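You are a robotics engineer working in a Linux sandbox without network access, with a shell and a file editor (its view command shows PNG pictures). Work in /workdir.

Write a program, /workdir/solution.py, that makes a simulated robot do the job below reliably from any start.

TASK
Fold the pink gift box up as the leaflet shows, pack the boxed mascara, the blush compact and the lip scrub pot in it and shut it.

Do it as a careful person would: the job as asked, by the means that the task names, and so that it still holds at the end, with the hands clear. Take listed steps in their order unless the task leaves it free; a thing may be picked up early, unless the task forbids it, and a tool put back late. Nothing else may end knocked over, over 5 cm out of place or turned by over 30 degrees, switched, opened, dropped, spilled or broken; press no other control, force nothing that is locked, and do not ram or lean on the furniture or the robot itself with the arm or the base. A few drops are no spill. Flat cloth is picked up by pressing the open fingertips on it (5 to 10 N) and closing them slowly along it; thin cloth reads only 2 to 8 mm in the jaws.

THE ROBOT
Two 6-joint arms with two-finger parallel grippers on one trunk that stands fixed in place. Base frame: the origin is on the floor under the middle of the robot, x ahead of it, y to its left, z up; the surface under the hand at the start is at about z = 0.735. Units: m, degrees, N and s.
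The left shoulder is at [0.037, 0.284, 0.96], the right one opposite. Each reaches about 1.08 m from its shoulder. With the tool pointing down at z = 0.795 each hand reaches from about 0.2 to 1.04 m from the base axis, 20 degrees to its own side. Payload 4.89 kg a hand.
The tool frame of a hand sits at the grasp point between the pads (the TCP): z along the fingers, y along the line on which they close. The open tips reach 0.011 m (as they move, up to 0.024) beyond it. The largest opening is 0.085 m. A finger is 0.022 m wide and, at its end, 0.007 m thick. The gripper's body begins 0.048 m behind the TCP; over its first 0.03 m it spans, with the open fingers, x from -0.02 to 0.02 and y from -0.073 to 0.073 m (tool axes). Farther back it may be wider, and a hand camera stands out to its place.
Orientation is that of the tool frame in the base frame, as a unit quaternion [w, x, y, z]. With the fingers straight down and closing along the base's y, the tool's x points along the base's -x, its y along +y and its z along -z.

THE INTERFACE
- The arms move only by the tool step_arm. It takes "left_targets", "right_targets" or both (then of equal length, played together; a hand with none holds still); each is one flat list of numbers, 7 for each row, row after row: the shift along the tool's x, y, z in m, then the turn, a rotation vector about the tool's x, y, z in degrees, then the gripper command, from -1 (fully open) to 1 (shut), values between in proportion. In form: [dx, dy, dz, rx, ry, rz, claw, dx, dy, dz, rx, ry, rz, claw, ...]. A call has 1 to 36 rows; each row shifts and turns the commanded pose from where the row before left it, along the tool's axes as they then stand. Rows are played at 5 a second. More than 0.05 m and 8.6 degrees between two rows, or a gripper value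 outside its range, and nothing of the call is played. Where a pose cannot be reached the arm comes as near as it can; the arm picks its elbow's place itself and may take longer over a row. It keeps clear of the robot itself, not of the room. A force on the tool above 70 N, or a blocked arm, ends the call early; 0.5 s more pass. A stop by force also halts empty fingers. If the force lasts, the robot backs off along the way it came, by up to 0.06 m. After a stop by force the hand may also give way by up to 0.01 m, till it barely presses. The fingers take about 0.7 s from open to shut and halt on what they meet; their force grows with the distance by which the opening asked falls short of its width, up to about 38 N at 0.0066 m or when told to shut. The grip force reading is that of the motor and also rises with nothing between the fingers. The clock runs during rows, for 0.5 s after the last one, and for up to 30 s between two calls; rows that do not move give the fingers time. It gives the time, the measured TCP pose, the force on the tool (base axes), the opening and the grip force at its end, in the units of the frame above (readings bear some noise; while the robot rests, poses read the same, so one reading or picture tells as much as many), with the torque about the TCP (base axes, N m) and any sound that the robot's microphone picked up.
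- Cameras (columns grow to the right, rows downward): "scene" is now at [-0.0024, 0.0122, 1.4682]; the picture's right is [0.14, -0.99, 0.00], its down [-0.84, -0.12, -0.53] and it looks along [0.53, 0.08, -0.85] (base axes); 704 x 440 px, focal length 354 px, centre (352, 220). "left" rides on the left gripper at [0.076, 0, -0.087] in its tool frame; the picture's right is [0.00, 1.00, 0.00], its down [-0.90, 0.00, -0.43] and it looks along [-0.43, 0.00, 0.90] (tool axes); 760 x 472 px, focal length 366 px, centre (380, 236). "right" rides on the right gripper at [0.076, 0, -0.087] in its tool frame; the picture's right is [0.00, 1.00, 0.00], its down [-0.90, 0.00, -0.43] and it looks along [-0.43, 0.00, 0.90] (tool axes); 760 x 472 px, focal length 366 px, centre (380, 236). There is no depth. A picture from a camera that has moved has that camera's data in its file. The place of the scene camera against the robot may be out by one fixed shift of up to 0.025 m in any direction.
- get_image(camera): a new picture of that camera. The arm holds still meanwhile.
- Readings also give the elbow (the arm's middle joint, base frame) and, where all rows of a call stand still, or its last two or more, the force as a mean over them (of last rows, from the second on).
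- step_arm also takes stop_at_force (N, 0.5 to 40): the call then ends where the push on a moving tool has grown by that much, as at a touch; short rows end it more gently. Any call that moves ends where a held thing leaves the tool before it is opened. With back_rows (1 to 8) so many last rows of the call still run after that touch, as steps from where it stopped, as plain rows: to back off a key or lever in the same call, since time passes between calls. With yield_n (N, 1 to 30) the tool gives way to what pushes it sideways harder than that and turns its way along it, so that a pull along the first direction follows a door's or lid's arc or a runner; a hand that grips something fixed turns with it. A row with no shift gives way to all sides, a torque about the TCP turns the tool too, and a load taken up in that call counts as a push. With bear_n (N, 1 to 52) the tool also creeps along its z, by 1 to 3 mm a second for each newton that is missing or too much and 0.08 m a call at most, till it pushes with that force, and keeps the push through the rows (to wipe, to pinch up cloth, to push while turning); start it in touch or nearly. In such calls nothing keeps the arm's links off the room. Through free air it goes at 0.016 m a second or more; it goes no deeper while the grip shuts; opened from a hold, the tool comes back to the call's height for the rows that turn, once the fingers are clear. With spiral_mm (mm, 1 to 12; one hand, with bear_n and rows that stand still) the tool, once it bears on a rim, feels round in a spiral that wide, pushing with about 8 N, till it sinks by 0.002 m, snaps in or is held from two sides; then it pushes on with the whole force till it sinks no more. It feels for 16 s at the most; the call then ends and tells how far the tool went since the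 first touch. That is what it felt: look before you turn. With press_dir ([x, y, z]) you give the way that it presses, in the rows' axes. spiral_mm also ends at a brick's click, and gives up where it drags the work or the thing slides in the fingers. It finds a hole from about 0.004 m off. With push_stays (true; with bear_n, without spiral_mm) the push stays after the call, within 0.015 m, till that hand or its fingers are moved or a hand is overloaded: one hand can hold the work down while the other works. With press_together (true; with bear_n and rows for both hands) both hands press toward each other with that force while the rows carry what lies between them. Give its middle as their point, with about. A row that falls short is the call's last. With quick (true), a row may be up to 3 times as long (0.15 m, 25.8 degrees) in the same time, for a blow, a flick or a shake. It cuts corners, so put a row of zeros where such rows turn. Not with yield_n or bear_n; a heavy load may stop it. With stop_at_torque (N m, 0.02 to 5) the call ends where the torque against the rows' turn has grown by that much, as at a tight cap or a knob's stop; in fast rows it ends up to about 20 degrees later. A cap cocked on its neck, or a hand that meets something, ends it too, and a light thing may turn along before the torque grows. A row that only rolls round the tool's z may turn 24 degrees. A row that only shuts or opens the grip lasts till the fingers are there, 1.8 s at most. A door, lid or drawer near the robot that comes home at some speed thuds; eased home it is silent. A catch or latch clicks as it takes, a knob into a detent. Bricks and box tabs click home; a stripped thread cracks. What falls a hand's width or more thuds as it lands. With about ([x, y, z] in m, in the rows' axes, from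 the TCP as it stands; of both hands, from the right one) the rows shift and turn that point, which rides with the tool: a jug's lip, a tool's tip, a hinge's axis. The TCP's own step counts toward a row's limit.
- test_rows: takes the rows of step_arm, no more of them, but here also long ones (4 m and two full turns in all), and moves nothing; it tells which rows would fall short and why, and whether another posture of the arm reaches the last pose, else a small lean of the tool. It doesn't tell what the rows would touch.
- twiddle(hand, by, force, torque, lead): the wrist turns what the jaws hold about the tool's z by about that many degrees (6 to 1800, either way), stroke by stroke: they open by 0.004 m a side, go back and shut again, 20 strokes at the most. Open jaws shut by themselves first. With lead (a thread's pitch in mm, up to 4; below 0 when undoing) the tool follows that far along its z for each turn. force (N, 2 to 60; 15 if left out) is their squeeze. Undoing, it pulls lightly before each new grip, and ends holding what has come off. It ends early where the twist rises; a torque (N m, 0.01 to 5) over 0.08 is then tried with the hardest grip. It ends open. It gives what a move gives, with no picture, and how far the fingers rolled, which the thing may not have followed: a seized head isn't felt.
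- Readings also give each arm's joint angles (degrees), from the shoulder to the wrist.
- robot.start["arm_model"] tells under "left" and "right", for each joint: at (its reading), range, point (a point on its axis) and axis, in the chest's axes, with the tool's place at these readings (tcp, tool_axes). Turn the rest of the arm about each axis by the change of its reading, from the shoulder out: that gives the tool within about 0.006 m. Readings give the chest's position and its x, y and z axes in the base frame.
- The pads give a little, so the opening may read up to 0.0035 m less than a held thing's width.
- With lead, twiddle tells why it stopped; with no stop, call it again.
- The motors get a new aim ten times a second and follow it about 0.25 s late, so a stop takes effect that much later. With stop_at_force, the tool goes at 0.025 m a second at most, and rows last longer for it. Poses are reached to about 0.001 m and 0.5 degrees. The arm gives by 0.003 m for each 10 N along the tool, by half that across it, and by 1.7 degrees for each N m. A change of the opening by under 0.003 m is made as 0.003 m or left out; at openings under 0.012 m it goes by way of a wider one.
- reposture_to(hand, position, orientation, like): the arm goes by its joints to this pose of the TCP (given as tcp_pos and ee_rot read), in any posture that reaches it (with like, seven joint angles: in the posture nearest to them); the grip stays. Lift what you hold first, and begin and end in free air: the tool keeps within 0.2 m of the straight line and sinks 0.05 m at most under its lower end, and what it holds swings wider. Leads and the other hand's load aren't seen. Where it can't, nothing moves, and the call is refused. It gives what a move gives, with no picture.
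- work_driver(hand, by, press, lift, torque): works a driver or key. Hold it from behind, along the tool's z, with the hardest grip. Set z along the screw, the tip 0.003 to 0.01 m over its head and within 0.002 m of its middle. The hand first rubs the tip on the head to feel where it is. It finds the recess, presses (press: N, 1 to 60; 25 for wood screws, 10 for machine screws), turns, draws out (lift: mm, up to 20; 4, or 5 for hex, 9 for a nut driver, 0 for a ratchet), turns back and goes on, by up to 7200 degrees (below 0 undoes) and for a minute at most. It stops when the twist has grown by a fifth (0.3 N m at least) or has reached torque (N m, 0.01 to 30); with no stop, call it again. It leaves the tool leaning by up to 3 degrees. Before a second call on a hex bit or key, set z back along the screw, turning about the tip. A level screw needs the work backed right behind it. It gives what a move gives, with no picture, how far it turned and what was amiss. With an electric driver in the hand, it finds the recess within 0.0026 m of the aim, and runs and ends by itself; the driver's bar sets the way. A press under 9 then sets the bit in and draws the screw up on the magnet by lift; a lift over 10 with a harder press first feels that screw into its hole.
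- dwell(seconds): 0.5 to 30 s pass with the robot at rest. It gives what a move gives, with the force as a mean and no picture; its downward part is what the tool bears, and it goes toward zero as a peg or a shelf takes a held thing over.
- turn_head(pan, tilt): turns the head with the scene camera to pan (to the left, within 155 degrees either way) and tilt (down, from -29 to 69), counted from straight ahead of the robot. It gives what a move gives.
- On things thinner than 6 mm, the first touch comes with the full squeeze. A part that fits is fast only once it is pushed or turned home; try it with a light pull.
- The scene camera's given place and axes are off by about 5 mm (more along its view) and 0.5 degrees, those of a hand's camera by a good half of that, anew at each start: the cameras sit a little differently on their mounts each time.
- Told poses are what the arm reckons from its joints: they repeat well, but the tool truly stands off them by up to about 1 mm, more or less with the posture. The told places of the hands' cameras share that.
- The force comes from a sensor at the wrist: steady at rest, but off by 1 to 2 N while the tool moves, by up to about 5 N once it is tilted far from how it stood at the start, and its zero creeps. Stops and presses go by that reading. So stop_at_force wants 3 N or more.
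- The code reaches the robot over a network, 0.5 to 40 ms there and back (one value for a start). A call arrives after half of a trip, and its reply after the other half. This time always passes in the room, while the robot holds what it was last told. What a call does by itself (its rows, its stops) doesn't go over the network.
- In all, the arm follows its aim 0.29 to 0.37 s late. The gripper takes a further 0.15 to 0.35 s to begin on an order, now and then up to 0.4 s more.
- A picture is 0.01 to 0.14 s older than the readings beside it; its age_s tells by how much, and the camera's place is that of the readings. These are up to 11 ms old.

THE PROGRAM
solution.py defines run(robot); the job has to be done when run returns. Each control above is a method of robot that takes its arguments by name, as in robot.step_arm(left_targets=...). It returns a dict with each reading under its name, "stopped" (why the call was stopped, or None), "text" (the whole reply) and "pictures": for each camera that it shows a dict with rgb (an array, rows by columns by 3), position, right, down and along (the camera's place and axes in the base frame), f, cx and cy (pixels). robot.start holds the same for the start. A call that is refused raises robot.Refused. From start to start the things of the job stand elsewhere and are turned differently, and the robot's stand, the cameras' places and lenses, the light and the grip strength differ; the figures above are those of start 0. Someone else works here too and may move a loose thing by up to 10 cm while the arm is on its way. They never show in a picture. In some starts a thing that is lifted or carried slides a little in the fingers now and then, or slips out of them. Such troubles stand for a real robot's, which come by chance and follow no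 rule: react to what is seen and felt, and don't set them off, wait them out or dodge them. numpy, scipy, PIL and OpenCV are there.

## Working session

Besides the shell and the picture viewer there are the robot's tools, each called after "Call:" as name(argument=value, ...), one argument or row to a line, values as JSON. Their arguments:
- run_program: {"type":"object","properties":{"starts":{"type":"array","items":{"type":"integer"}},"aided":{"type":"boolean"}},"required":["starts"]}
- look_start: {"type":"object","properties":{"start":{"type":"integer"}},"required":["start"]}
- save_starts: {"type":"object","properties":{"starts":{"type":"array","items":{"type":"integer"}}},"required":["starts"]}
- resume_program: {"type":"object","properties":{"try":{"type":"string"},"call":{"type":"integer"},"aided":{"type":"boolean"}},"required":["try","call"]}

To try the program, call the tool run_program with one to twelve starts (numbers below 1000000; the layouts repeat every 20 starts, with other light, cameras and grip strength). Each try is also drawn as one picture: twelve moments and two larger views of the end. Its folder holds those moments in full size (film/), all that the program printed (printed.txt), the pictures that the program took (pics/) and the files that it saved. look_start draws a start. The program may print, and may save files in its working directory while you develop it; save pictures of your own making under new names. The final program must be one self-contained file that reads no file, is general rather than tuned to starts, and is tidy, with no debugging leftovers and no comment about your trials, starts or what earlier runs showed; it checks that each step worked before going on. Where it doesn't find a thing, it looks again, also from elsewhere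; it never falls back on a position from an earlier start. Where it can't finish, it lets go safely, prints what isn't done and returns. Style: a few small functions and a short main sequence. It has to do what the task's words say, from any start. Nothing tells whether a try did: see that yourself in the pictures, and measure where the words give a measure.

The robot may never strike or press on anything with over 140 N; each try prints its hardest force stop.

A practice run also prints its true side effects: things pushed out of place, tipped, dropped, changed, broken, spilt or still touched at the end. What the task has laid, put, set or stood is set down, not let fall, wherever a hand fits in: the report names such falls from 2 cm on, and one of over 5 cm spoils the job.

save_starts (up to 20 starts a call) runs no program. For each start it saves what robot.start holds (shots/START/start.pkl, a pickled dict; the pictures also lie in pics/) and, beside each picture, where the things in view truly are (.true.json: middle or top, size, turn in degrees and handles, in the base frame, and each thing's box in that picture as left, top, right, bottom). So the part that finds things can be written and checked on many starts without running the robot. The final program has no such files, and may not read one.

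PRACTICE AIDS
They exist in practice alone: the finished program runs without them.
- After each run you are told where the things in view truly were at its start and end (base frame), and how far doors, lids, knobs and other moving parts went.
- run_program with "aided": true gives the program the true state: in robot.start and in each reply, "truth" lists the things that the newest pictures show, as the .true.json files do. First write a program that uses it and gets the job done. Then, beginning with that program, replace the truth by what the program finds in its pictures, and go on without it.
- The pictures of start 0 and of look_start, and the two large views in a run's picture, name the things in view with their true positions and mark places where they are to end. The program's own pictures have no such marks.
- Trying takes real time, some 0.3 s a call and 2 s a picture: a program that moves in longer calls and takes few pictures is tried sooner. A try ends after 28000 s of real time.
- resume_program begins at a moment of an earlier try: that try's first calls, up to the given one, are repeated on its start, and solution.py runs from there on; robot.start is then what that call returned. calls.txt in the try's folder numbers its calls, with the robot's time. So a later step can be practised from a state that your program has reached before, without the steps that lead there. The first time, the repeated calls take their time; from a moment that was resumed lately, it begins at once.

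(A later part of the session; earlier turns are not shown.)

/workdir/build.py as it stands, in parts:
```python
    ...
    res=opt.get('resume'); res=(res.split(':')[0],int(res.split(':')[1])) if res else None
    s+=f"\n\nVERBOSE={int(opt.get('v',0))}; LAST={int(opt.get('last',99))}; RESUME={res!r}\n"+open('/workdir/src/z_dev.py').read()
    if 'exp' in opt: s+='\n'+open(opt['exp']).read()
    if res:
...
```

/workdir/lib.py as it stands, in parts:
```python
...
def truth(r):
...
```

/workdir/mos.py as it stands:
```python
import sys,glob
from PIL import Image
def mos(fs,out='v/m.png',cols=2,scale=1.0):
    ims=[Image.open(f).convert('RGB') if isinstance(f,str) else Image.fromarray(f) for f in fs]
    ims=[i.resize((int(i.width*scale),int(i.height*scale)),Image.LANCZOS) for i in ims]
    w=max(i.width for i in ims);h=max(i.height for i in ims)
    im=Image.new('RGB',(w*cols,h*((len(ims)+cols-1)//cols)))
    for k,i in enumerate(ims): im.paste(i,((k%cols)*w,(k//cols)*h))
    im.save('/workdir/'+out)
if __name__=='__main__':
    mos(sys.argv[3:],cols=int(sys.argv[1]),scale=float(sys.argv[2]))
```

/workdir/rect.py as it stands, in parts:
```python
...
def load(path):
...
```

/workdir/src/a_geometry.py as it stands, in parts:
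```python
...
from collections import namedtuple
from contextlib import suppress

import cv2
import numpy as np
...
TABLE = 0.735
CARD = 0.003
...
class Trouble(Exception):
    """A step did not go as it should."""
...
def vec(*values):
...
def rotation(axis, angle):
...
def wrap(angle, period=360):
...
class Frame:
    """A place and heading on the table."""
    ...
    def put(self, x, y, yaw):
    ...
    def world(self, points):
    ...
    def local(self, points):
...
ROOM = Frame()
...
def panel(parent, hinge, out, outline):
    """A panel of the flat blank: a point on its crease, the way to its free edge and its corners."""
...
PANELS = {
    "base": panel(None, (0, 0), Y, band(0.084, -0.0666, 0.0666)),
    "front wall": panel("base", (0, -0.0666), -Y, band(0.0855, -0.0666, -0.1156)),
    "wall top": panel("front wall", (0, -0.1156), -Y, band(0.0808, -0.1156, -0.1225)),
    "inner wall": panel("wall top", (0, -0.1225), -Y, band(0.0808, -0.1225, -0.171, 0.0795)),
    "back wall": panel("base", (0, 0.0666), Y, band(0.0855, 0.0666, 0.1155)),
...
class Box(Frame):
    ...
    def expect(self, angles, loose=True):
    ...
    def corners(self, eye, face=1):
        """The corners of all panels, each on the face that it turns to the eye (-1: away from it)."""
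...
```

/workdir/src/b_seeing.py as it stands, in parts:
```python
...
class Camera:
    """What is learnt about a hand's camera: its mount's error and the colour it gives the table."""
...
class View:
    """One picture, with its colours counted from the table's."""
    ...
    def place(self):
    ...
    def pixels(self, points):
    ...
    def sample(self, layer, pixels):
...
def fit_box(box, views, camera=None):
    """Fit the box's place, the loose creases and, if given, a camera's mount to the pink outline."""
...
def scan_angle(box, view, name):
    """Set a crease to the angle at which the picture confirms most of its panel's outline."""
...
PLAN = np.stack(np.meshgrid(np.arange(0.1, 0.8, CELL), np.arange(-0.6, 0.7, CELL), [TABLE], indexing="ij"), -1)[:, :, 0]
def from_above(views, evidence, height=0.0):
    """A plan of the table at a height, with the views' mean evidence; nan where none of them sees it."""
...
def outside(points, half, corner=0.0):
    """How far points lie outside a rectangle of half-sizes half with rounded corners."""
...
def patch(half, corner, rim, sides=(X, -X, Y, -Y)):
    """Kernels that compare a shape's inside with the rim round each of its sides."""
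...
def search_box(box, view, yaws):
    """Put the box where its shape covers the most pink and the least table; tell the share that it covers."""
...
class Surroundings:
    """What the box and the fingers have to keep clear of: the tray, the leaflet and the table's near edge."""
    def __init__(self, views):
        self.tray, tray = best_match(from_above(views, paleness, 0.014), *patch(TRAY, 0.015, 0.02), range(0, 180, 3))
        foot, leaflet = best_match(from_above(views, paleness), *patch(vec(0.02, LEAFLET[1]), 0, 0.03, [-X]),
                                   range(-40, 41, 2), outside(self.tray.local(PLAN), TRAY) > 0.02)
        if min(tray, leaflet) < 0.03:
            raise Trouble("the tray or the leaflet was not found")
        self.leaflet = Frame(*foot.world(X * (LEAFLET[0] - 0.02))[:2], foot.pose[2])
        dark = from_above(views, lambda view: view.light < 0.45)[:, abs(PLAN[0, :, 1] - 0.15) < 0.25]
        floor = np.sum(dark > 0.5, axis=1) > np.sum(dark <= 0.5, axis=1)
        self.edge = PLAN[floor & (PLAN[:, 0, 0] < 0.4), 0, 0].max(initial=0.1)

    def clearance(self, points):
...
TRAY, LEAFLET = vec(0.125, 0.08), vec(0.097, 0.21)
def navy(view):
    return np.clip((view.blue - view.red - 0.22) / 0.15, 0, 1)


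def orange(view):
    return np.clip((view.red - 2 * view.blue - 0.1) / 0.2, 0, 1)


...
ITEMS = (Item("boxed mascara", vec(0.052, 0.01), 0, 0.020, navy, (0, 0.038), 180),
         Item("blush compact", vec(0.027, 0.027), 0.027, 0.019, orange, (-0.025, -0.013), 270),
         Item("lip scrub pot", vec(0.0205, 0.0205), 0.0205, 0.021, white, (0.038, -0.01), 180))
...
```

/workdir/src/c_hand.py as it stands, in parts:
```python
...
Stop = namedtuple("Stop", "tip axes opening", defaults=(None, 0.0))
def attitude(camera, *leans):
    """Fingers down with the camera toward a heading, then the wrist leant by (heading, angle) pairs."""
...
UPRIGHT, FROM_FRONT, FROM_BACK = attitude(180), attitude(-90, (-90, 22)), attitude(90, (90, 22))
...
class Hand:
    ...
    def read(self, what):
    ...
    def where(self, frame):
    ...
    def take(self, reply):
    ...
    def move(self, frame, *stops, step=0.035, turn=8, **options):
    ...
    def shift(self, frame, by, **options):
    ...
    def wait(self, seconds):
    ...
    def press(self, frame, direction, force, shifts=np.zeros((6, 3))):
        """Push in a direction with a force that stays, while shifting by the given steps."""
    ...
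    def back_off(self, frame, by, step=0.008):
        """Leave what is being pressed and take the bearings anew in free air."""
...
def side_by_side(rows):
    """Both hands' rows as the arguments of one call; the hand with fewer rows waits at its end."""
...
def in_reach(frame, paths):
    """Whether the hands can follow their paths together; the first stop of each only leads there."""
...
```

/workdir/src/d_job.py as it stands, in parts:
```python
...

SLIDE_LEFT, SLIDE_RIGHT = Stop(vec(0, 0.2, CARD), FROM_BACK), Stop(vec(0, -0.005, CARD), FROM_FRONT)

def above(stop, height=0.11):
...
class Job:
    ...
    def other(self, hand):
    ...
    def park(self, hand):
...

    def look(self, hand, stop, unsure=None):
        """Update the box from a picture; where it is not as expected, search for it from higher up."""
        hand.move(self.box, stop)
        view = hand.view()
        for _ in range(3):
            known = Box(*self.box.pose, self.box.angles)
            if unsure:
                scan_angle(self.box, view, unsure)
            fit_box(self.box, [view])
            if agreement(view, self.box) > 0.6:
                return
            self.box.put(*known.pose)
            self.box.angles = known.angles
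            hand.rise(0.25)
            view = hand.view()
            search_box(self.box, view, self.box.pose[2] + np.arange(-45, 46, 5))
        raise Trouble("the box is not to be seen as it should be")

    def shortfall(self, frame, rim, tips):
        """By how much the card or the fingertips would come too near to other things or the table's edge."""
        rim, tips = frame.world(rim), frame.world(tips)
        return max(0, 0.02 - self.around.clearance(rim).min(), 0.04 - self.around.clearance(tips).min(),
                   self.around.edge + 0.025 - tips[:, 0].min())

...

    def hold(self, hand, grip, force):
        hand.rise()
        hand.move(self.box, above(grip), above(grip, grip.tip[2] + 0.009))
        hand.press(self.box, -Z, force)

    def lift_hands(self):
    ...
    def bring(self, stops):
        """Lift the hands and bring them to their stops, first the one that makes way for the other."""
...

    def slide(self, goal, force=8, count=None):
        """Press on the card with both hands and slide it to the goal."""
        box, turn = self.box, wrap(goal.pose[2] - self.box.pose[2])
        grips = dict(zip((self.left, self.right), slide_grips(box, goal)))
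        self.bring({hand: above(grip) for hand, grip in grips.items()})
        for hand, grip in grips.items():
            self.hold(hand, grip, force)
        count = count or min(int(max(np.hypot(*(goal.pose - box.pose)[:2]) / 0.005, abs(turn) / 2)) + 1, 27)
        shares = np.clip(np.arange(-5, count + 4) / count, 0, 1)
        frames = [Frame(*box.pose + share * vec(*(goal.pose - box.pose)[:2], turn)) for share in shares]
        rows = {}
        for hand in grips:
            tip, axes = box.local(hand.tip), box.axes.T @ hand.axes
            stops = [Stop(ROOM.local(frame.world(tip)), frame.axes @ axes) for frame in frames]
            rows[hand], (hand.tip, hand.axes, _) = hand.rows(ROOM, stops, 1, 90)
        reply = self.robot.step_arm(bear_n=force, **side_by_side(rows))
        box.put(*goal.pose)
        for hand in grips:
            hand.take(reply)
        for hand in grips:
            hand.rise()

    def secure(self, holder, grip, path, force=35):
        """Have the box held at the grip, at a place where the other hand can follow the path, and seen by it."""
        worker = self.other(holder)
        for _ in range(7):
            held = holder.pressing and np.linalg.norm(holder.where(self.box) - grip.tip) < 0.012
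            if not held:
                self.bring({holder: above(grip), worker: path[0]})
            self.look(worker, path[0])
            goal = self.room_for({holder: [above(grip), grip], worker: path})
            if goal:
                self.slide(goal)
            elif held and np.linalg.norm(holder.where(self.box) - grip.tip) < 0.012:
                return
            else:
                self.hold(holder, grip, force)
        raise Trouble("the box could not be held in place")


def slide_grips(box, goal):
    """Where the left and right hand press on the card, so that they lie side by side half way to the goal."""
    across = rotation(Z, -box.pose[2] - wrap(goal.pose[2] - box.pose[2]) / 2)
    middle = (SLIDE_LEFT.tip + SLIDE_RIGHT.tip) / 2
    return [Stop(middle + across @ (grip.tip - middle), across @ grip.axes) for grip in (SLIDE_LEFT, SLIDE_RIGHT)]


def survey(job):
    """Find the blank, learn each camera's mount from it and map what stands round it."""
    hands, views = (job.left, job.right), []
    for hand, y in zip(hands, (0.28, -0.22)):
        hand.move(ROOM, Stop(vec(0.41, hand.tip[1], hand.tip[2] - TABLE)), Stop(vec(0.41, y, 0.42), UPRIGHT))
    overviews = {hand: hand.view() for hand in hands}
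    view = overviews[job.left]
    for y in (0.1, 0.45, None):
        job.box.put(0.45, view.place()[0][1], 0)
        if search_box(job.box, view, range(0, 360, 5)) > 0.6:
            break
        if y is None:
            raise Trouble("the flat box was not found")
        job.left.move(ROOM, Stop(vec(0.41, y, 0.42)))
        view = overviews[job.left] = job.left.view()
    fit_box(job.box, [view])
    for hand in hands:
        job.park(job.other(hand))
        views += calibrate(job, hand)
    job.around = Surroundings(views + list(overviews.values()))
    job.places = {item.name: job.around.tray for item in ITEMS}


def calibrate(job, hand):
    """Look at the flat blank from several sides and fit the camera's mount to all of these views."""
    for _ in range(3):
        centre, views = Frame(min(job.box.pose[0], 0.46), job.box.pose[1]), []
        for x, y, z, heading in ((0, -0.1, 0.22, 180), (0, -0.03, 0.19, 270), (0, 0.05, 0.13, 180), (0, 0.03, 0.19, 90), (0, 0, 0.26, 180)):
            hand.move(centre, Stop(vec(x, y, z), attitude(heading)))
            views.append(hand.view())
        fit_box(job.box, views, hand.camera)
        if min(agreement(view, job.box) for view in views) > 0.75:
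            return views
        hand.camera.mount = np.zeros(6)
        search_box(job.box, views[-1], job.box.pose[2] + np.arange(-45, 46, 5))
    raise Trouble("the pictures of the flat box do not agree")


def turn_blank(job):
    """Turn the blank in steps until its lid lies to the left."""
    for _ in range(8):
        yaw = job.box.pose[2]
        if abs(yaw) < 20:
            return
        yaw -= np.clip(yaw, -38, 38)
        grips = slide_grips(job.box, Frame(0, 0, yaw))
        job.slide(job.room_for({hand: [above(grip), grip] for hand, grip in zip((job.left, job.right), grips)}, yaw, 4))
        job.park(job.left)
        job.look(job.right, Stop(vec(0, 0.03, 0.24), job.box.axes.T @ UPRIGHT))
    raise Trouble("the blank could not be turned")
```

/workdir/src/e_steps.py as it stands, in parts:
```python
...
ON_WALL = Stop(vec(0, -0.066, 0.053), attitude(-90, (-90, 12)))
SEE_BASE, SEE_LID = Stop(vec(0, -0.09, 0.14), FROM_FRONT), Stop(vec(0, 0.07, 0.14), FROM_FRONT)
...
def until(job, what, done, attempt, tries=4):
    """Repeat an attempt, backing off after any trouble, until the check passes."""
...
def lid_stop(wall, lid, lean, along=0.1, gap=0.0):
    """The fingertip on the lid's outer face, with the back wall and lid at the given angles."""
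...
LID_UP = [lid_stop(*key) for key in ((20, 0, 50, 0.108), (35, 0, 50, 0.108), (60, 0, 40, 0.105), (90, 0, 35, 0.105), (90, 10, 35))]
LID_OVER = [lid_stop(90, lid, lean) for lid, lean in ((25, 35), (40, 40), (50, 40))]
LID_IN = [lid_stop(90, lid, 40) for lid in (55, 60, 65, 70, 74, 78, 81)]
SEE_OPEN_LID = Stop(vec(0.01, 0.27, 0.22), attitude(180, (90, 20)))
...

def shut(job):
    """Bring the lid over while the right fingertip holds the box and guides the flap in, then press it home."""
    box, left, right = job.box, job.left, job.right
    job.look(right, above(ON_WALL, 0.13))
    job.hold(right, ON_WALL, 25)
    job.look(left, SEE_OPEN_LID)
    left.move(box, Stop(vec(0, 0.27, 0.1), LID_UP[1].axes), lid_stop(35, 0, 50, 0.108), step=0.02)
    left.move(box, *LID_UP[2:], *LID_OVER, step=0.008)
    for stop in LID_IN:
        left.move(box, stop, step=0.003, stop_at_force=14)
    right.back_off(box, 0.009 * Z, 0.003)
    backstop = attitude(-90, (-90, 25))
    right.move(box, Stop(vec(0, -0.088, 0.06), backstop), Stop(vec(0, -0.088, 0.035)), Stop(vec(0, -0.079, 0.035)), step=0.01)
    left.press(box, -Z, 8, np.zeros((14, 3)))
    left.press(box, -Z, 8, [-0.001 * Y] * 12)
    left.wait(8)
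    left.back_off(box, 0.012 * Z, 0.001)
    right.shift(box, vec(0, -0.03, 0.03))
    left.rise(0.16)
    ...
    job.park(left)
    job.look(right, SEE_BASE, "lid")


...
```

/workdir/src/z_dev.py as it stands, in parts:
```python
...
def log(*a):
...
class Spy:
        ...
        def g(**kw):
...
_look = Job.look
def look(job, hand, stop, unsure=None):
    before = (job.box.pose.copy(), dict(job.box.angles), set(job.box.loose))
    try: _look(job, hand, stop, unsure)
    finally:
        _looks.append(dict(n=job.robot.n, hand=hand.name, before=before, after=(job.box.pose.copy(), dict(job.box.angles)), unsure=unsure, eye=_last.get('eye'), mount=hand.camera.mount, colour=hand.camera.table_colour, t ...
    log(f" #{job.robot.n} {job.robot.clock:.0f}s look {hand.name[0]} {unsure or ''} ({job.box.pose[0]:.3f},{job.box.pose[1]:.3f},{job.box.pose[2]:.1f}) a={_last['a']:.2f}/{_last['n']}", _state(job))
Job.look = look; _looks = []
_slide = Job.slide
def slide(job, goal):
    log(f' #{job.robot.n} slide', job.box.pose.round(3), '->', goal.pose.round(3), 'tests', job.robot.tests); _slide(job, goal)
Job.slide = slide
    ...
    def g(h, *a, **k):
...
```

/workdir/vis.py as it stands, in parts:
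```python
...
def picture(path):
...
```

```bash
cd /workdir; python - <<'EOF'
p='src/d_job.py'; s=open(p).read()
i=s.index('    def shortfall'); j=s.index('    def hold(')
s=s[:i]+'''    def shortfall(self, place, rim, tips):
        """By how much the card or the fingertips would come too near to other things or the table's edge."""
        rim, tips = Frame(*place).world(rim), Frame(*place).world(tips)
        return max(0, 0.02 - self.around.clearance(rim).min(), self.around.edge - 0.07 - rim[:, 0].min(),
                   0.04 - self.around.clearance(tips).min(), self.around.edge + 0.025 - tips[:, 0].min())

    def clear_places(self, yaw, tips):
        """Places where the box, turned to the yaw, and the fingertips have room; the clearest and nearest first."""
        pose, rim = self.box.pose, self.box.rim()
        turn = wrap(yaw - pose[2])

        def cost(place):
            way = np.linspace([*place[:2], pose[2] + turn], pose, 1 + int(abs(turn) / 10), endpoint=False)
            lack = max(self.shortfall(step, rim, tips) for step in way) - 0.006 * (place == tuple(pose))
            return np.hypot(*(place - pose)[:2]) + 15 * max(lack, 0) if lack < 0.02 else np.inf
        places = [(*pose[:2], yaw)] + [(x, y, yaw) for x in np.arange(0.33, 0.6, 0.01) for y in np.arange(-0.06, 0.34, 0.02)]
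        return [place for price, place in sorted((cost(place), place) for place in places) if price < np.inf]

    def room_for(self, paths):
        """The best place for the box at which the hands can follow their paths, or None if it lies there."""
        tips, too_near = [stop.tip for path in paths.values() for stop in path if stop.tip[2] < 0.06], {}
        for x, y, yaw in self.clear_places(self.box.pose[2], tips):
            here = (x, y) == tuple(self.box.pose[:2])
            spare = 0.004 if here else 0.009
            if x > too_near.get(y, 0) and in_reach(Frame(x - spare, y + spare, yaw), paths):
                return None if here else Frame(x, y, yaw)
            too_near[y] = max(x, too_near.get(y, 0))
        raise Trouble("there is no room to work on the box")

'''+s[j:]
i=s.index('    def slide('); j=s.index('    def secure(')
s=s[:i]+'''    def slide(self, goal, grips):
        """Press on the card with both hands and slide it to the goal; they go further, as the card lags."""
        box, way = self.box, vec(*(goal.pose - self.box.pose)[:2], wrap(goal.pose[2] - self.box.pose[2]))
        self.bring({hand: above(grip) for hand, grip in grips.items()})
        for hand, grip in grips.items():
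            self.hold(hand, grip, 10)
        length = np.hypot(*way[:2])
        lead = way * (*[min(1 + 0.004 / max(length, 1e-3), 2)] * 2, 1.2)
        count = min(int(max(length / 0.005, abs(way[2]) / 1.5)) + 2, 30)
        frames = [Frame(*box.pose + share * lead) for share in np.clip(np.arange(-2, count + 3) / count, 0, 1)]
        rows = {}
        for hand in grips:
            tip, axes = box.local(hand.tip), box.axes.T @ hand.axes
            stops = [Stop(ROOM.local(frame.world(tip)), frame.axes @ axes) for frame in frames]
            rows[hand], (hand.tip, hand.axes, _) = hand.rows(ROOM, stops, 1, 90)
        reply = self.robot.step_arm(bear_n=10, **side_by_side(rows))
        box.put(*goal.pose)
        for hand in grips:
            hand.take(reply)
        self.lift_hands()

'''+s[j:]
s=s.replace("self.slide(goal)\n","self.slide(goal, {self.left: SLIDE_LEFT, self.right: SLIDE_RIGHT})\n")
s=s.replace("SLIDE_LEFT, SLIDE_RIGHT = Stop(vec(0, 0.2, CARD), FROM_BACK), Stop(vec(0, -0.005, CARD), FROM_FRONT)",
 "SLIDE_LEFT, SLIDE_RIGHT = Stop(vec(0, 0.2, CARD), attitude(90, (90, 22), (0, 10))), Stop(vec(0, -0.005, CARD), FROM_FRONT)")
i=s.index('def slide_grips'); j=s.index('def survey')
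s=s[:i]+s[j:]
i=s.index('def turn_blank')
s=s[:i]+'''def turning_grips(job, goal):
    """Two small panels far apart, as the blank only turns with fingertips that press near its corners."""
    box, turn = job.box, wrap(goal.pose[2] - job.box.pose[2])
    spots = [part.outline.mean(axis=0) + Z * CARD for name, part in PANELS.items() if name.endswith(("ear", "wing"))]
    ends, unturn = (box, Frame(*goal.pose + (0, 0, 0.2 * turn))), rotation(Z, -box.pose[2] - turn / 2)
    for left, right in sorted(permutations(spots, 2), key=lambda pair: -np.linalg.norm(pair[0] - pair[1])):
        grips = {job.left: Stop(left, unturn @ FROM_BACK), job.right: Stop(right, unturn @ FROM_FRONT)}
        apart = all((end.axes @ (left - right))[1] > 0.1 for end in ends)
        if apart and all(end.world([left, right])[:, 0].min() > job.around.edge + 0.02 for end in ends):
            if all(in_reach(end, {hand: [above(grip), grip, above(grip)] for hand, grip in grips.items()}) for end in ends):
                return grips
    raise Trouble("the blank's corners are out of reach")


def turn_blank(job):
    """Turn the blank in steps until its lid lies to the left."""
    for _ in range(12):
        yaw = job.box.pose[2]
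        if abs(yaw) < 4:
            return
        places = job.clear_places(yaw - np.clip(yaw, -32, 32), [0 * X])
        if not places:
            raise Trouble("there is no room to turn the blank")
        job.slide(Frame(*places[0]), turning_grips(job, Frame(*places[0])))
        job.park(job.left)
        job.look(job.right, Stop(vec(0, 0.03, 0.24), job.box.axes.T @ UPRIGHT))
    raise Trouble("the blank could not be turned")
'''
s=s.replace('''        hand.move(self.box, stop)
        view = hand.view()
''','''        on_lid = any(holder.pressing and holder.where(self.box)[1] > 0.12 for holder in (self.left, self.right))
        self.box.angles["base"] = 6.0 * (on_lid and "back wall" in self.box.loose)
        hand.move(self.box, stop)
        view = hand.view()
''')
open(p,'w').write(s)
p='src/a_geometry.py'; s=open(p).read()
s=s.replace('from contextlib import suppress\n','from contextlib import suppress\nfrom itertools import permutations\n')
s=s.replace('"base": panel(None, (0, 0), Y,','"base": panel(None, (0, 0.0666), -Y,')
open(p,'w').write(s)
p='src/z_dev.py'; s=open(p).read()
s=s.replace('''def slide(job, goal):
    log(f' #{job.robot.n} slide', job.box.pose.round(3), '->', goal.pose.round(3), 'tests', job.robot.tests); _slide(job, goal)''','''def slide(job, goal, grips):
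    log(f' #{job.robot.n} slide', job.box.pose.round(3), '->', goal.pose.round(3), 'tests', job.robot.tests, [g.tip[:2].round(2).tolist() for g in grips.values()]); _slide(job, goal, grips)''')
open(p,'w').write(s)
EOF
python - <<'EOF'
import pickle
for s in (3,9,15,17):
    V=pickle.load(open(f'/workdir/runs/044_start{s}/views.pkl','rb')); print(s,type(V), list(V)[:20] if isinstance(V,dict) else [(type(v), v[0] if isinstance(v,tuple) else list(v)) for v in V][:20])
EOF
grep -h tray runs/047_start*/log.txt | cut -c1-150; ls runs/047_start3/pics | head -16
```

```text
3 <class 'list'> [(<class 'dict'>, ['tag', 'hand', 'pic', 'truth', 'w']), (<class 'dict'>, ['tag', 'hand', 'pic', 'truth', 'w']), (<class 'dict'>, ['tag', 'hand', 'pic', 'truth', 'w']), (<class 'dict'>, ['tag', 'hand', 'pic', 'truth', 'w']), (<class 'dict'>, ['tag', 'hand', 'pic', 'truth', 'w']), (<class 'dict'>, ['tag', 'hand', 'pic', 'truth', 'w']), (<class 'dict'>, ['tag', 'hand', 'pic', 'truth', 'w']), (<class 'dict'>, ['tag', 'hand', 'pic', 'truth', 'w']), (<class 'dict'>, ['tag', 'hand', 'pic', 'truth', 'w']), (<class 'dict'>, ['tag', 'hand', 'pic', 'truth', 'w']), (<class 'dict'>, ['tag', 'hand', 'pic', 'truth', 'w']), (<class 'dict'>, ['tag', 'hand', 'pic', 'truth', 'w']), (<class 'dict'>, ['tag', 'hand', 'pic', 'truth', 'w']), (<class 'dict'>, ['tag', 'hand', 'pic', 'truth', 'w'])]
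9 <class 'list'> [(<class 'dict'>, ['tag', 'hand', 'pic', 'truth', 'w']), (<class 'dict'>, ['tag', 'hand', 'pic', 'truth', 'w']), (<class 'dict'>, ['tag', 'hand', 'pic', 'truth', 'w']), (<class 'dict'>, ['tag', 'hand', 'pic', 'truth', 'w']), (<class 'dict'>, ['tag', 'hand', 'pic', 'truth', 'w']), (<class 'dict'>, ['tag', 'hand', 'pic', 'truth', 'w']), (<class 'dict'>, ['tag', 'hand', 'pic', 'truth', 'w']), (<class 'dict'>, ['tag', 'hand', 'pic', 'truth', 'w']), (<class 'dict'>, ['tag', 'hand', 'pic', 'truth', 'w']), (<class 'dict'>, ['tag', 'hand', 'pic', 'truth', 'w']), (<class 'dict'>, ['tag', 'hand', 'pic', 'truth', 'w']), (<class 'dict'>, ['tag', 'hand', 'pic', 'truth', 'w']), (<class 'dict'>, ['tag', 'hand', 'pic', 'truth', 'w']), (<class 'dict'>, ['tag', 'hand', 'pic', 'truth', 'w'])]
15 <class 'list'> [(<class 'dict'>, ['tag', 'hand', 'pic', 'truth', 'w']), (<class 'dict'>, ['tag', 'hand', 'pic', 'truth', 'w']), (<class 'dict'>, ['tag', 'hand', 'pic', 'truth', 'w']), (<class 'dict'>, ['tag', 'hand', 'pic', 'truth', 'w']), (<class 'dict'>, ['tag', 'hand', 'pic', 'truth', 'w']), (<class 'dict'>, ['tag', 'hand', 'pic', 'truth', 'w']), (<class 'dict'>, ['tag', 'hand', 'pic', 'truth', 'w']), (<class 'dict'>, ['tag', 'hand', 'pic', 'truth', 'w']), (<class 'dict'>, ['tag', 'hand', 'pic', 'truth', 'w']), (<class 'dict'>, ['tag', 'hand', 'pic', 'truth', 'w']), (<class 'dict'>, ['tag', 'hand', 'pic', 'truth', 'w']), (<class 'dict'>, ['tag', 'hand', 'pic', 'truth', 'w']), (<class 'dict'>, ['tag', 'hand', 'pic', 'truth', 'w']), (<class 'dict'>, ['tag', 'hand', 'pic', 'truth', 'w'])]
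17 <class 'list'> [(<class 'dict'>, ['tag', 'hand', 'pic', 'truth', 'w']), (<class 'dict'>, ['tag', 'hand', 'pic', 'truth', 'w']), (<class 'dict'>, ['tag', 'hand', 'pic', 'truth', 'w']), (<class 'dict'>, ['tag', 'hand', 'pic', 'truth', 'w']), (<class 'dict'>, ['tag', 'hand', 'pic', 'truth', 'w']), (<class 'dict'>, ['tag', 'hand', 'pic', 'truth', 'w']), (<class 'dict'>, ['tag', 'hand', 'pic', 'truth', 'w']), (<class 'dict'>, ['tag', 'hand', 'pic', 'truth', 'w']), (<class 'dict'>, ['tag', 'hand', 'pic', 'truth', 'w']), (<class 'dict'>, ['tag', 'hand', 'pic', 'truth', 'w']), (<class 'dict'>, ['tag', 'hand', 'pic', 'truth', 'w']), (<class 'dict'>, ['tag', 'hand', 'pic', 'truth', 'w']), (<class 'dict'>, ['tag', 'hand', 'pic', 'truth', 'w']), (<class 'dict'>, ['tag', 'hand', 'pic', 'truth', 'w'])]
 tray [ 0.524 -0.152  6.   ] leaflet [ 0.729  0.187 -2.   ] edge 0.198 [ 0.432  0.112 10.37 ] err(-0.1,-0.6,0.1) [ 0.001 -0.001 -0.005  0.113  0.233 -
 tray [  0.672   0.09  165.   ] leaflet [ 0.703  0.017 14.   ] edge 0.196 [ 0.415 -0.017 12.514] err(-0.9,-0.0,0.1) [-0.003  0.002 -0.008  0.106 -0.11
 tray [  0.378  -0.17  132.   ] leaflet [0.673 0.196 6.   ] edge 0.198 [ 0.434  0.191 11.528] err(0.6,-0.6,-0.1) [ 0.     0.    -0.002 -0.028  0.179  
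 tray [ 0.42  -0.206 75.   ] leaflet [0.729 0.088 0.   ] edge 0.196 [  0.461   0.258 150.369] err(0.6,2.1,-0.2) [ 0.001  0.001 -0.006 -0.066  0.079  0
000_left.json
000_left.png
000_right.json
000_right.png
000_scene.json
000_scene.png
005_left.json
005_left.png
007_right.json
007_right.png
013_left.json
013_left.png
017_left.json
017_left.png
020_left.json
020_left.png
```

```bash
cd /workdir; cat > t.py <<'EOF'
from vis import *
import os
def survey_views(run):
    st=pickle.load(open(f'runs/{run}/states.pkl','rb'))[1]; cams={}
    for n,h in zip(('left','right'),st['hands']): c=Camera(); c.mount,c.table_colour=h[4],h[5]; cams[n]=c
    fs=sorted(f for f in glob.glob(f'runs/{run}/pics/*.png') if 'scene' not in f and '000_' not in f)[:12]
    return [View(picture(f),cams[f.split('_')[-1][:-4]]) for f in fs],fs,st
if __name__=='__main__':
  ims=[]
  for run in ('047_start3','047_start7'):
    V,fs,st=survey_views(run)
    p=from_above(V,paleness,0.014); im=np.where(np.isnan(p),40,np.clip(128+p*600,0,255)).astype(np.uint8)[::-1,::-1]
    a=picture(fs[1])['rgb']
    ims.append(np.hstack([cv2.resize(a,(564,350)),np.dstack([im]*3)]))
  Image.fromarray(np.vstack(ims)).save('v/a.png')
EOF
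python t.py
```

```text
(no output)
```

View /workdir/v/a.png

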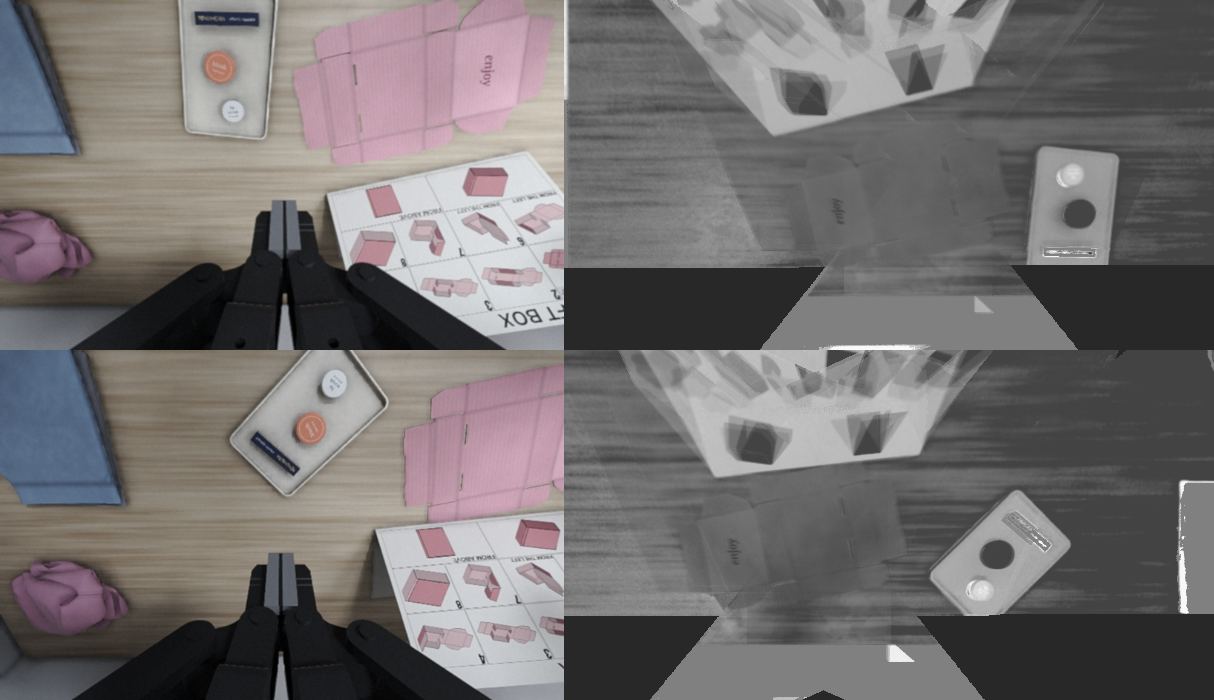

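```bash
cd /workdir; python - <<'EOF'
p='src/b_seeing.py'; s=open(p).read()
i=s.index('        self.tray, tray = best_match'); j=s.index('        dark = from_above')
s=s[:i]+'''        foot, leaflet = best_match(from_above(views, paleness), *patch(vec(0.02, LEAFLET[1]), 0, 0.03, [-X]), range(-40, 41, 2))
        self.leaflet = Frame(*foot.world(X * (LEAFLET[0] - 0.02))[:2], foot.pose[2])
        self.tray, tray = best_match(from_above(views, paleness, 0.014), *patch(TRAY, 0.015, 0.02), range(0, 180, 3),
                                     outside(self.leaflet.local(PLAN), LEAFLET) > 0.075)
        if min(tray, leaflet) < 0.03:
            raise Trouble("the tray or the leaflet was not found")
'''+s[j:]
open(p,'w').write(s)
p='src/d_job.py'; s=open(p).read()
i=s.index('def survey'); j=s.index('def calibrate')
s=s[:i]+'''def overview(hand, y, heading):
    hand.move(ROOM, Stop(vec(0.41, y, 0.42), attitude(heading)))
    return hand.view()


def survey(job):
    """Find the blank, learn each camera's mount from it and map what stands round it."""
    for hand in (job.left, job.right):
        hand.move(ROOM, Stop(vec(0.41, hand.tip[1], hand.tip[2] - TABLE)))
    views = [overview(job.right, -0.19, 90), overview(job.right, -0.22, 180)]
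    for y in (0.28, 0.1, 0.45):
        views.append(overview(job.left, y, 180))
        job.box.put(0.45, y, 0)
        if search_box(job.box, views[-1], range(0, 360, 5)) > 0.6:
            break
    else:
        raise Trouble("the flat box was not found")
    fit_box(job.box, views[-1:])
    for hand in (job.left, job.right):
        job.park(job.other(hand))
        views += calibrate(job, hand)
    job.around = Surroundings(views)
    job.places = {item.name: job.around.tray for item in ITEMS}


'''+s[j:]
open(p,'w').write(s)
EOF
cat > t2.py <<'EOF'
from t import *
_b=best_match
def best_match(*a):
    r=_b(*a); print('   score',round(r[1],3)); return r
import vis; vis.best_match=best_match
for run in ('047_start3','047_start7','047_start9','047_start19'):
    V,fs,st=survey_views(run); a=Surroundings(V); print(run,a.tray.pose.round(3),a.leaflet.pose.round(3),a.edge)
EOF
python t2.py
```

```text
   score 0.097
   score 0.035
047_start3 [ 0.384 -0.316 24.   ] [ 0.681  0.103 14.   ] 0.1960000000000001
   score 0.105
   score 0.089
047_start7 [  0.378  -0.17  132.   ] [0.673 0.196 6.   ] 0.1980000000000001
   score 0.128
   score 0.106
047_start9 [ 0.42  -0.206 75.   ] [0.729 0.088 0.   ] 0.1960000000000001
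   score 0.142
   score 0.116
047_start19 [ 0.524 -0.152  6.   ] [ 0.729  0.187 -2.   ] 0.1980000000000001
```

```bash
cd /workdir; cat > t.py <<'EOF'
from vis import *
run='055_start19'
st=pickle.load(open(f'runs/{run}/states.pkl','rb'))[8]; h=st['hands'][1]; c=Camera(); c.mount,c.table_colour=h[4],h[5]
fs=sorted(f for f in glob.glob(f'runs/{run}/pics/*right.png'))
fs=[f for f in fs if picture(f)['along'][0]>0.3][-9:]
print(fs)
ims=[]
for f in fs:
    p=picture(f); v=View(p,c); im=p['rgb'].copy(); out=[]
    for item in ITEMS:
        plan = from_above([v], item.colour, 0.004 + 0.8 * item.height)
        allowed = (cv2.erode(np.isfinite(plan).astype(np.uint8), np.ones((23, 23))) > 0)
        place, score = best_match(plan, *patch(item.half, item.corner, 0.012), [0] if item.corner else range(0, 180, 3), allowed)
        out.append(f'{place.pose.round(3)} {score:.2f}')
        q=v.pixels(place.world(Z*0.02)); cv2.circle(im,tuple(np.int32(q)),6,(0,255,0) if score>.3 else (255,0,0),2); cv2.putText(im,f'{item.name[:5]} {score:.2f}',tuple(np.int32(q)+8),0,.6,(255,255,0),2)
    print(f[-13:],*out); ims.append(cv2.resize(im,(475,295)))
Image.fromarray(np.vstack([np.hstack(ims[i:i+3]) for i in (0,3,6)])).save('v/a.png')
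EOF
python t.py
```

```text
['runs/055_start19/pics/340_right.png', 'runs/055_start19/pics/555_right.png', 'runs/055_start19/pics/558_right.png', 'runs/055_start19/pics/573_right.png', 'runs/055_start19/pics/580_right.png', 'runs/055_start19/pics/595_right.png', 'runs/055_start19/pics/602_right.png', 'runs/055_start19/pics/617_right.png']
340_right.png [  0.446  -0.162 102.   ] 0.50 [ 0.52  -0.162  0.   ] 0.49 [ 0.596 -0.132  0.   ] 0.46
555_right.png [  0.454  -0.178 120.   ] 0.16 [ 0.522 -0.166  0.   ] 0.76 [ 0.594 -0.13   0.   ] 0.53
558_right.png [  0.446  -0.162 102.   ] 0.54 [ 0.522 -0.166  0.   ] 0.70 [0.72 0.28 0.  ] 0.08
573_right.png [0.448 0.192 0.   ] 0.55 [ 0.676 -0.08   0.   ] 0.12 [ 0.596 -0.136  0.   ] 0.55
580_right.png [  0.452  -0.406 177.   ] 0.00 [ 0.522 -0.166  0.   ] 0.75 [ 0.594 -0.13   0.   ] 0.50
595_right.png [0.452 0.194 0.   ] 0.49 [0.426 0.144 0.   ] 0.72 [ 0.596 -0.134  0.   ] 0.49
602_right.png [  0.524  -0.122 177.   ] 0.00 [0.524 0.09  0.   ] 0.40 [ 0.592 -0.13   0.   ] 0.47
617_right.png [0.45  0.192 6.   ] 0.29 [0.426 0.144 0.   ] 0.71 [0.49  0.148 0.   ] 0.47Traceback (most recent call last):
  File "/workdir/t.py", line 17, in <module>
    Image.fromarray(np.vstack([np.hstack(ims[i:i+3]) for i in (0,3,6)])).save('v/a.png')
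                    ~~~~~~~~~^^^^^^^^^^^^^^^^^^^^^^^^^^^^^^^^^^^^^^^^^^
    return _nx.concatenate(arrs, 0, dtype=dtype, casting=casting)
           ~~~~~~~~~~~~~~~^^^^^^^^^^^^^^^^^^^^^^^^^^^^^^^^^^^^^^^
ValueError: all the input array dimensions except for the concatenation axis must match exactly, but along dimension 1, the array at index 0 has size 1425 and the array at index 2 has size 950
```

View /workdir/v/a.png

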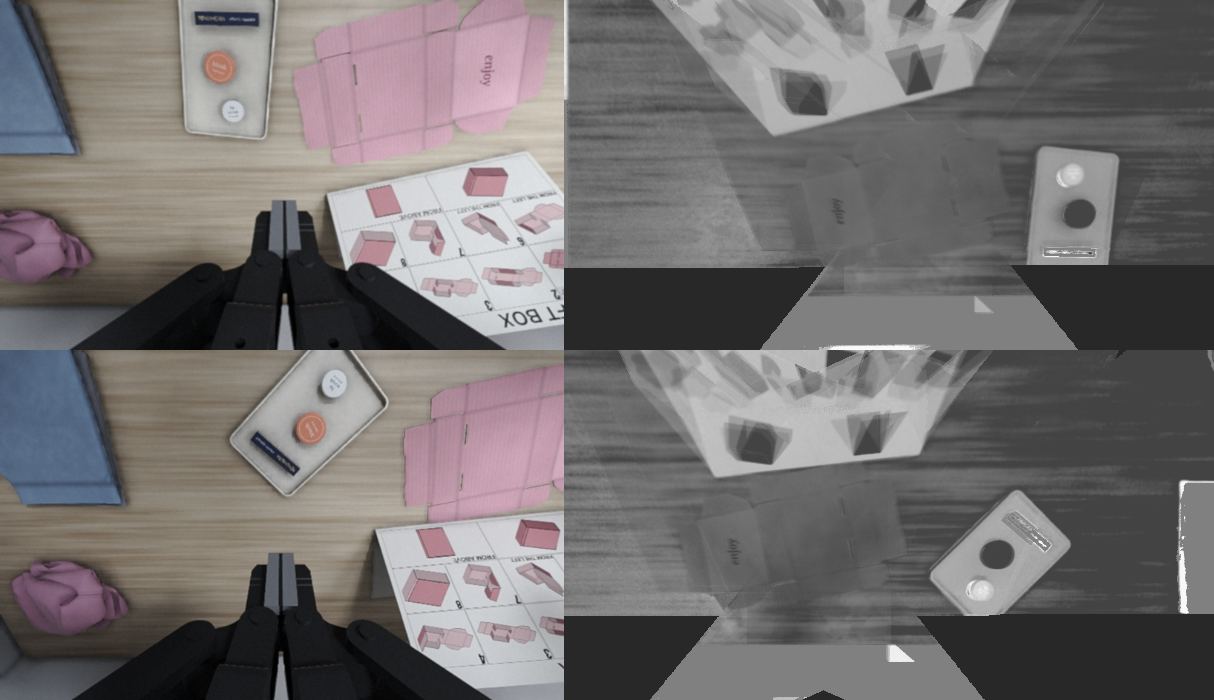

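```bash
cd /workdir; sed -i 's/^Image.fromarray.*/ims=ims[2:]; Image.fromarray(np.vstack([np.hstack(ims[i:i+3]) for i in (0,3)])).save("v\/a.png")/' t.py; python t.py >/dev/null
```

```text
(no output)
```

View /workdir/v/a.png

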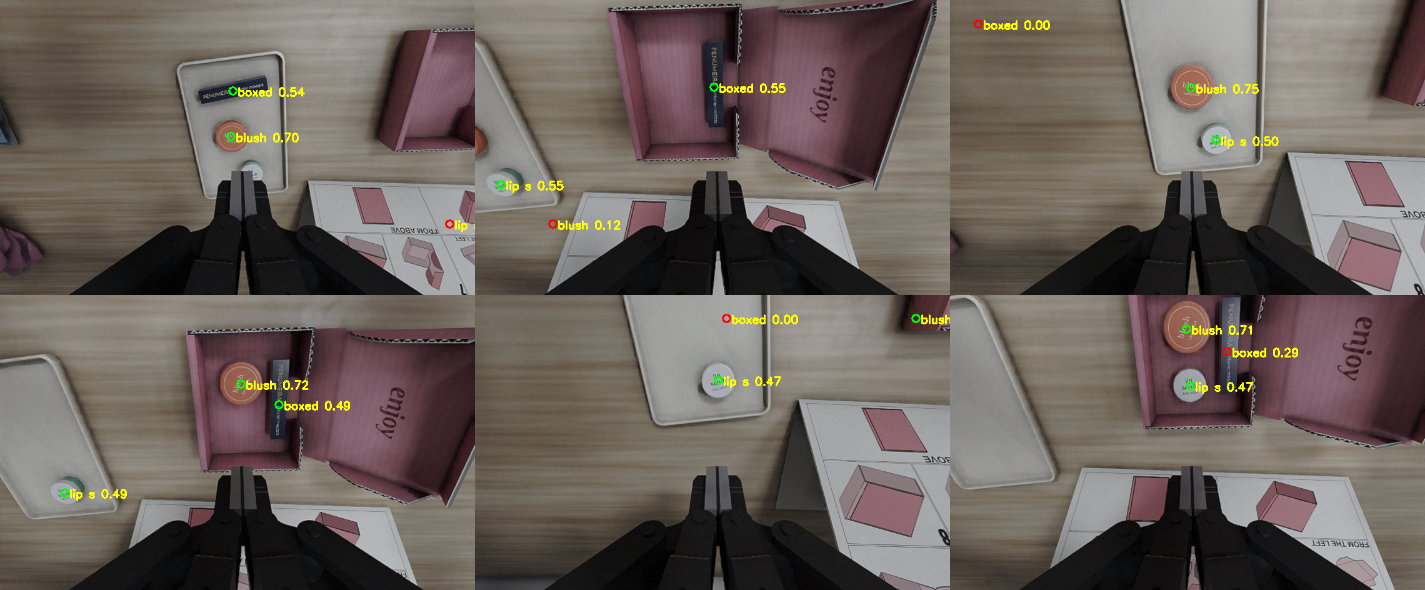

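```bash
cd /workdir; cat > t.py <<'EOF'
from vis import *
run='055_start19'
st=pickle.load(open(f'runs/{run}/states.pkl','rb'))[8]; h=st['hands'][1]; c=Camera(); c.mount,c.table_colour=h[4],h[5]
def show(f,name,P):
    v=View(picture(f'runs/{run}/pics/{f}_right.png'),c); q=v.pixels(np.array(P))
    print(f,name,*[f'{n}={np.round(np.percentile(v.sample(getattr(v,n),q),[15,50,85]),2)}' for n in ('light','red','blue')], 'cool',np.round(np.percentile(v.sample(v.blue-v.red,q),[15,50,85]),2))
def rect(x,y,hx,hy,z=0.757): return [(a,b,z) for a in np.linspace(x-hx,x+hx,15) for b in np.linspace(y-hy,y+hy,7)]
for f in ('573','595','617'): show(f,'masc',rect(.448,.194,.04,.007))
show('558','masc',rect(.445,-.16,.005,.03))
for f in ('595','617'): show(f,'comp',rect(.426,.145,.018,.018))
show('580','comp',rect(.522,-.163,.018,.018))
show('602','wall',rect(.524,.09,.008,.008))
show('617','pot',rect(.49,.148,.013,.013)); show('602','pot',rect(.593,-.129,.013,.013)); show('602','tray',rect(.55,-.15,.013,.013)); show('617','floor',rect(.515,.13,.005,.013,.738))
EOF
python t.py
```

```text
573 masc light=[0.3  0.33 0.6 ] red=[-0.21 -0.14 -0.06] blue=[0.13 0.3  0.38] cool [0.23 0.45 0.59]
595 masc light=[0.34 0.45 0.66] red=[-0.17 -0.13 -0.08] blue=[0.1  0.21 0.3 ] cool [0.18 0.34 0.48]
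617 masc light=[0.5  0.74 0.93] red=[-0.13 -0.12 -0.1 ] blue=[0.09 0.15 0.21] cool [0.19 0.27 0.35]
558 masc light=[0.28 0.31 0.66] red=[-0.25 -0.19 -0.07] blue=[0.07 0.35 0.45] cool [0.12 0.55 0.69]
595 comp light=[0.82 0.84 0.97] red=[0.23 0.35 0.38] blue=[-0.17 -0.15 -0.08] cool [-0.55 -0.49 -0.32]
617 comp light=[0.83 0.87 0.97] red=[0.22 0.32 0.37] blue=[-0.17 -0.13 -0.07] cool [-0.54 -0.45 -0.3 ]
580 comp light=[0.77 0.81 0.93] red=[0.2  0.33 0.36] blue=[-0.19 -0.17 -0.09] cool [-0.55 -0.5  -0.29]
602 wall light=[0.32 0.36 0.39] red=[0.45 0.47 0.48] blue=[0.04 0.05 0.07] cool [-0.43 -0.41 -0.4 ]
617 pot light=[1.11 1.23 1.27] red=[-0.1  -0.09 -0.08] blue=[0.05 0.06 0.06] cool [0.14 0.15 0.15]
602 pot light=[1.09 1.21 1.22] red=[-0.1  -0.09 -0.09] blue=[0.05 0.06 0.06] cool [0.14 0.15 0.16]
602 tray light=[1.09 1.12 1.14] red=[-0.07 -0.07 -0.07] blue=[0.01 0.01 0.02] cool [0.08 0.09 0.09]
617 floor light=[0.48 0.54 0.77] red=[0.04 0.34 0.36] blue=[0.09 0.16 0.18] cool [-0.19 -0.18  0.04]
```

```bash
cd /workdir; python - <<'EOF'
p='src/b_seeing.py'; s=open(p).read()
s=s.replace("np.clip((view.blue - view.red - 0.22) / 0.15, 0, 1)","np.clip((view.blue - view.red - 0.1 - 0.08 * view.light) / 0.1, 0, 1)")
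s=s.replace("np.clip((view.red - 2 * view.blue - 0.1) / 0.2, 0, 1)","np.clip(np.minimum(view.red - 0.1, -2 * view.blue) / 0.12, 0, 1)")
open(p,'w').write(s)
p='src/d_job.py'; s=open(p).read()
s=s.replace("def look(self, hand, stop, unsure=None):","def look(self, hand, stop, *unsure):")
s=s.replace('''            if unsure:
                scan_angle(self.box, view, unsure)
''','''            for name in unsure:
                scan_angle(self.box, view, name)
''')
open(p,'w').write(s)
p='src/z_dev.py'; s=open(p).read()
s=s.replace("def look(job, hand, stop, unsure=None):","def look(job, hand, stop, *unsure):").replace("_look(job, hand, stop, unsure)","_look(job, hand, stop, *unsure)").replace("{unsure or ''}","{','.join(unsure)}")
open(p,'w').write(s)
EOF
cat > t2.py <<'EOF'
from vis import *
import lib
def scores(v):
    out=[]
    for item in ITEMS:
        plan = from_above([v], item.colour, 0.004 + 0.8 * item.height)
        allowed = (cv2.erode(np.isfinite(plan).astype(np.uint8), np.ones((23, 23))) > 0)
        out.append(best_match(plan, *patch(item.half, item.corner, 0.012), [0] if item.corner else range(0, 180, 3), allowed))
    return out
if __name__=='__main__':
  run='055_start19'
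  st=pickle.load(open(f'runs/{run}/states.pkl','rb'))[8]; h=st['hands'][1]; c=Camera(); c.mount,c.table_colour=h[4],h[5]
  for f in ('555','558','573','595','602','617'):
    print(f,*[f'{p.pose.round(3)} {s:.2f}' for p,s in scores(View(picture(f'runs/{run}/pics/{f}_right.png'),c))])
  for s in (3,9,15,17):
    V=[v for v in pickle.load(open(f'/workdir/runs/044_start{s}/views.pkl','rb')) if v['hand']=='right']; c=Camera(); View(V[0]['pic'],c)
    for v in V[-2:]:
        t=lib.truth({'truth':v['truth']})
        print(s,v['tag'],*[f"{(1000*(p.origin-t[i.name]['centre'])[:2]).round(0) if i.name in t else None} {sc:.2f}" for i,(p,sc) in zip(ITEMS,scores(View(v['pic'],c)))])
EOF
python t2.py
```

```text
555 [  0.454  -0.176 120.   ] 0.16 [ 0.522 -0.166  0.   ] 0.74 [ 0.594 -0.13   0.   ] 0.53
558 [  0.446  -0.162 102.   ] 0.59 [ 0.522 -0.166  0.   ] 0.72 [0.72 0.28 0.  ] 0.08
573 [0.448 0.192 0.   ] 0.61 [0.49  0.074 0.   ] 0.01 [ 0.596 -0.136  0.   ] 0.55
595 [0.45  0.194 0.   ] 0.62 [0.426 0.144 0.   ] 0.76 [ 0.596 -0.134  0.   ] 0.49
602 [ 0.566 -0.128  0.   ] 0.00 [0.524 0.086 0.   ] 0.05 [ 0.592 -0.13   0.   ] 0.47
617 [0.448 0.194 3.   ] 0.54 [0.424 0.144 0.   ] 0.73 [0.49  0.148 0.   ] 0.47
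3 tray [-1. -1.] 0.58 [-2. -1.] 0.74 [-2.  0.] 0.51
3 tray [ 287. -263.] 0.17 [-2. -1.] 0.74 [-136.   44.] 0.00
9 tray [ 1. -2.] 0.61 [1. 0.] 0.73 [2. 4.] 0.66
9 tray [ 1. -2.] 0.58 [1. 0.] 0.70 [2. 6.] 0.61
15 tray [-2. -4.] 0.58 [-1. -2.] 0.68 [-3.  2.] 0.59
15 tray [-2. -2.] 0.56 [-1. -2.] 0.68 [-3.  2.] 0.57
17 tray [ 0. -1.] 0.62 [-2.  0.] 0.71 [-4.  0.] 0.55
17 tray [ -4. -35.] 0.40 [0. 0.] 0.69 [140. -44.] 0.02
```

```bash
cd /workdir; python - <<'EOF'
p='src/e_steps.py'; s=open(p).read()
i=s.index('def shut(job)'); j=s.index('STEPS = ')
s=s[:i]+'''def close_lid(job):
    """Bring the lid over while the right fingertip holds the box and guides the flap in, then press it home."""
    box, left, right = job.box, job.left, job.right
    job.look(right, above(ON_WALL, 0.13))
    job.hold(right, ON_WALL, 25)
    job.look(left, SEE_OPEN_LID)
    left.move(box, Stop(vec(0, 0.27, 0.1), LID_UP[1].axes), lid_stop(35, 0, 50, 0.108), step=0.02)
    left.move(box, *LID_UP[2:], *LID_OVER, step=0.008)
    for stop in LID_IN:
        left.move(box, stop, step=0.003, stop_at_force=14)
    right.back_off(box, 0.009 * Z, 0.003)
    backstop = attitude(-90, (-90, 25))
    right.move(box, Stop(vec(0, -0.088, 0.06), backstop), Stop(vec(0, -0.088, 0.035)), Stop(vec(0, -0.079, 0.035)), step=0.01)
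    left.press(box, -Z, 8, np.zeros((14, 3)))
    left.press(box, -Z, 8, [-0.001 * Y] * 12)
    left.wait(8)
    left.back_off(box, 0.012 * Z, 0.001)
    right.shift(box, vec(0, -0.03, 0.03))
    left.shift(box, vec(0, 0.04, 0.06), step=0.01)
    job.park(left)
    box.expect({"back wall": 88, "lid": 90, "flap": 88, "left wing": 95, "right wing": 95})
    job.look(right, SEE_BASE, "lid")


def shut(job):
    angles = job.box.angles
    until(job, "shutting the lid", lambda: angles["back wall"] + angles["lid"] > 170, lambda: close_lid(job))


'''+s[j:]
open(p,'w').write(s)
p='src/d_job.py'; s=open(p).read()
s=s.replace("            self.box.angles = known.angles\n","            self.box.angles.update(known.angles)\n")
open(p,'w').write(s)
EOF
python build.py dev v=1
```

```text
1273 lines
```

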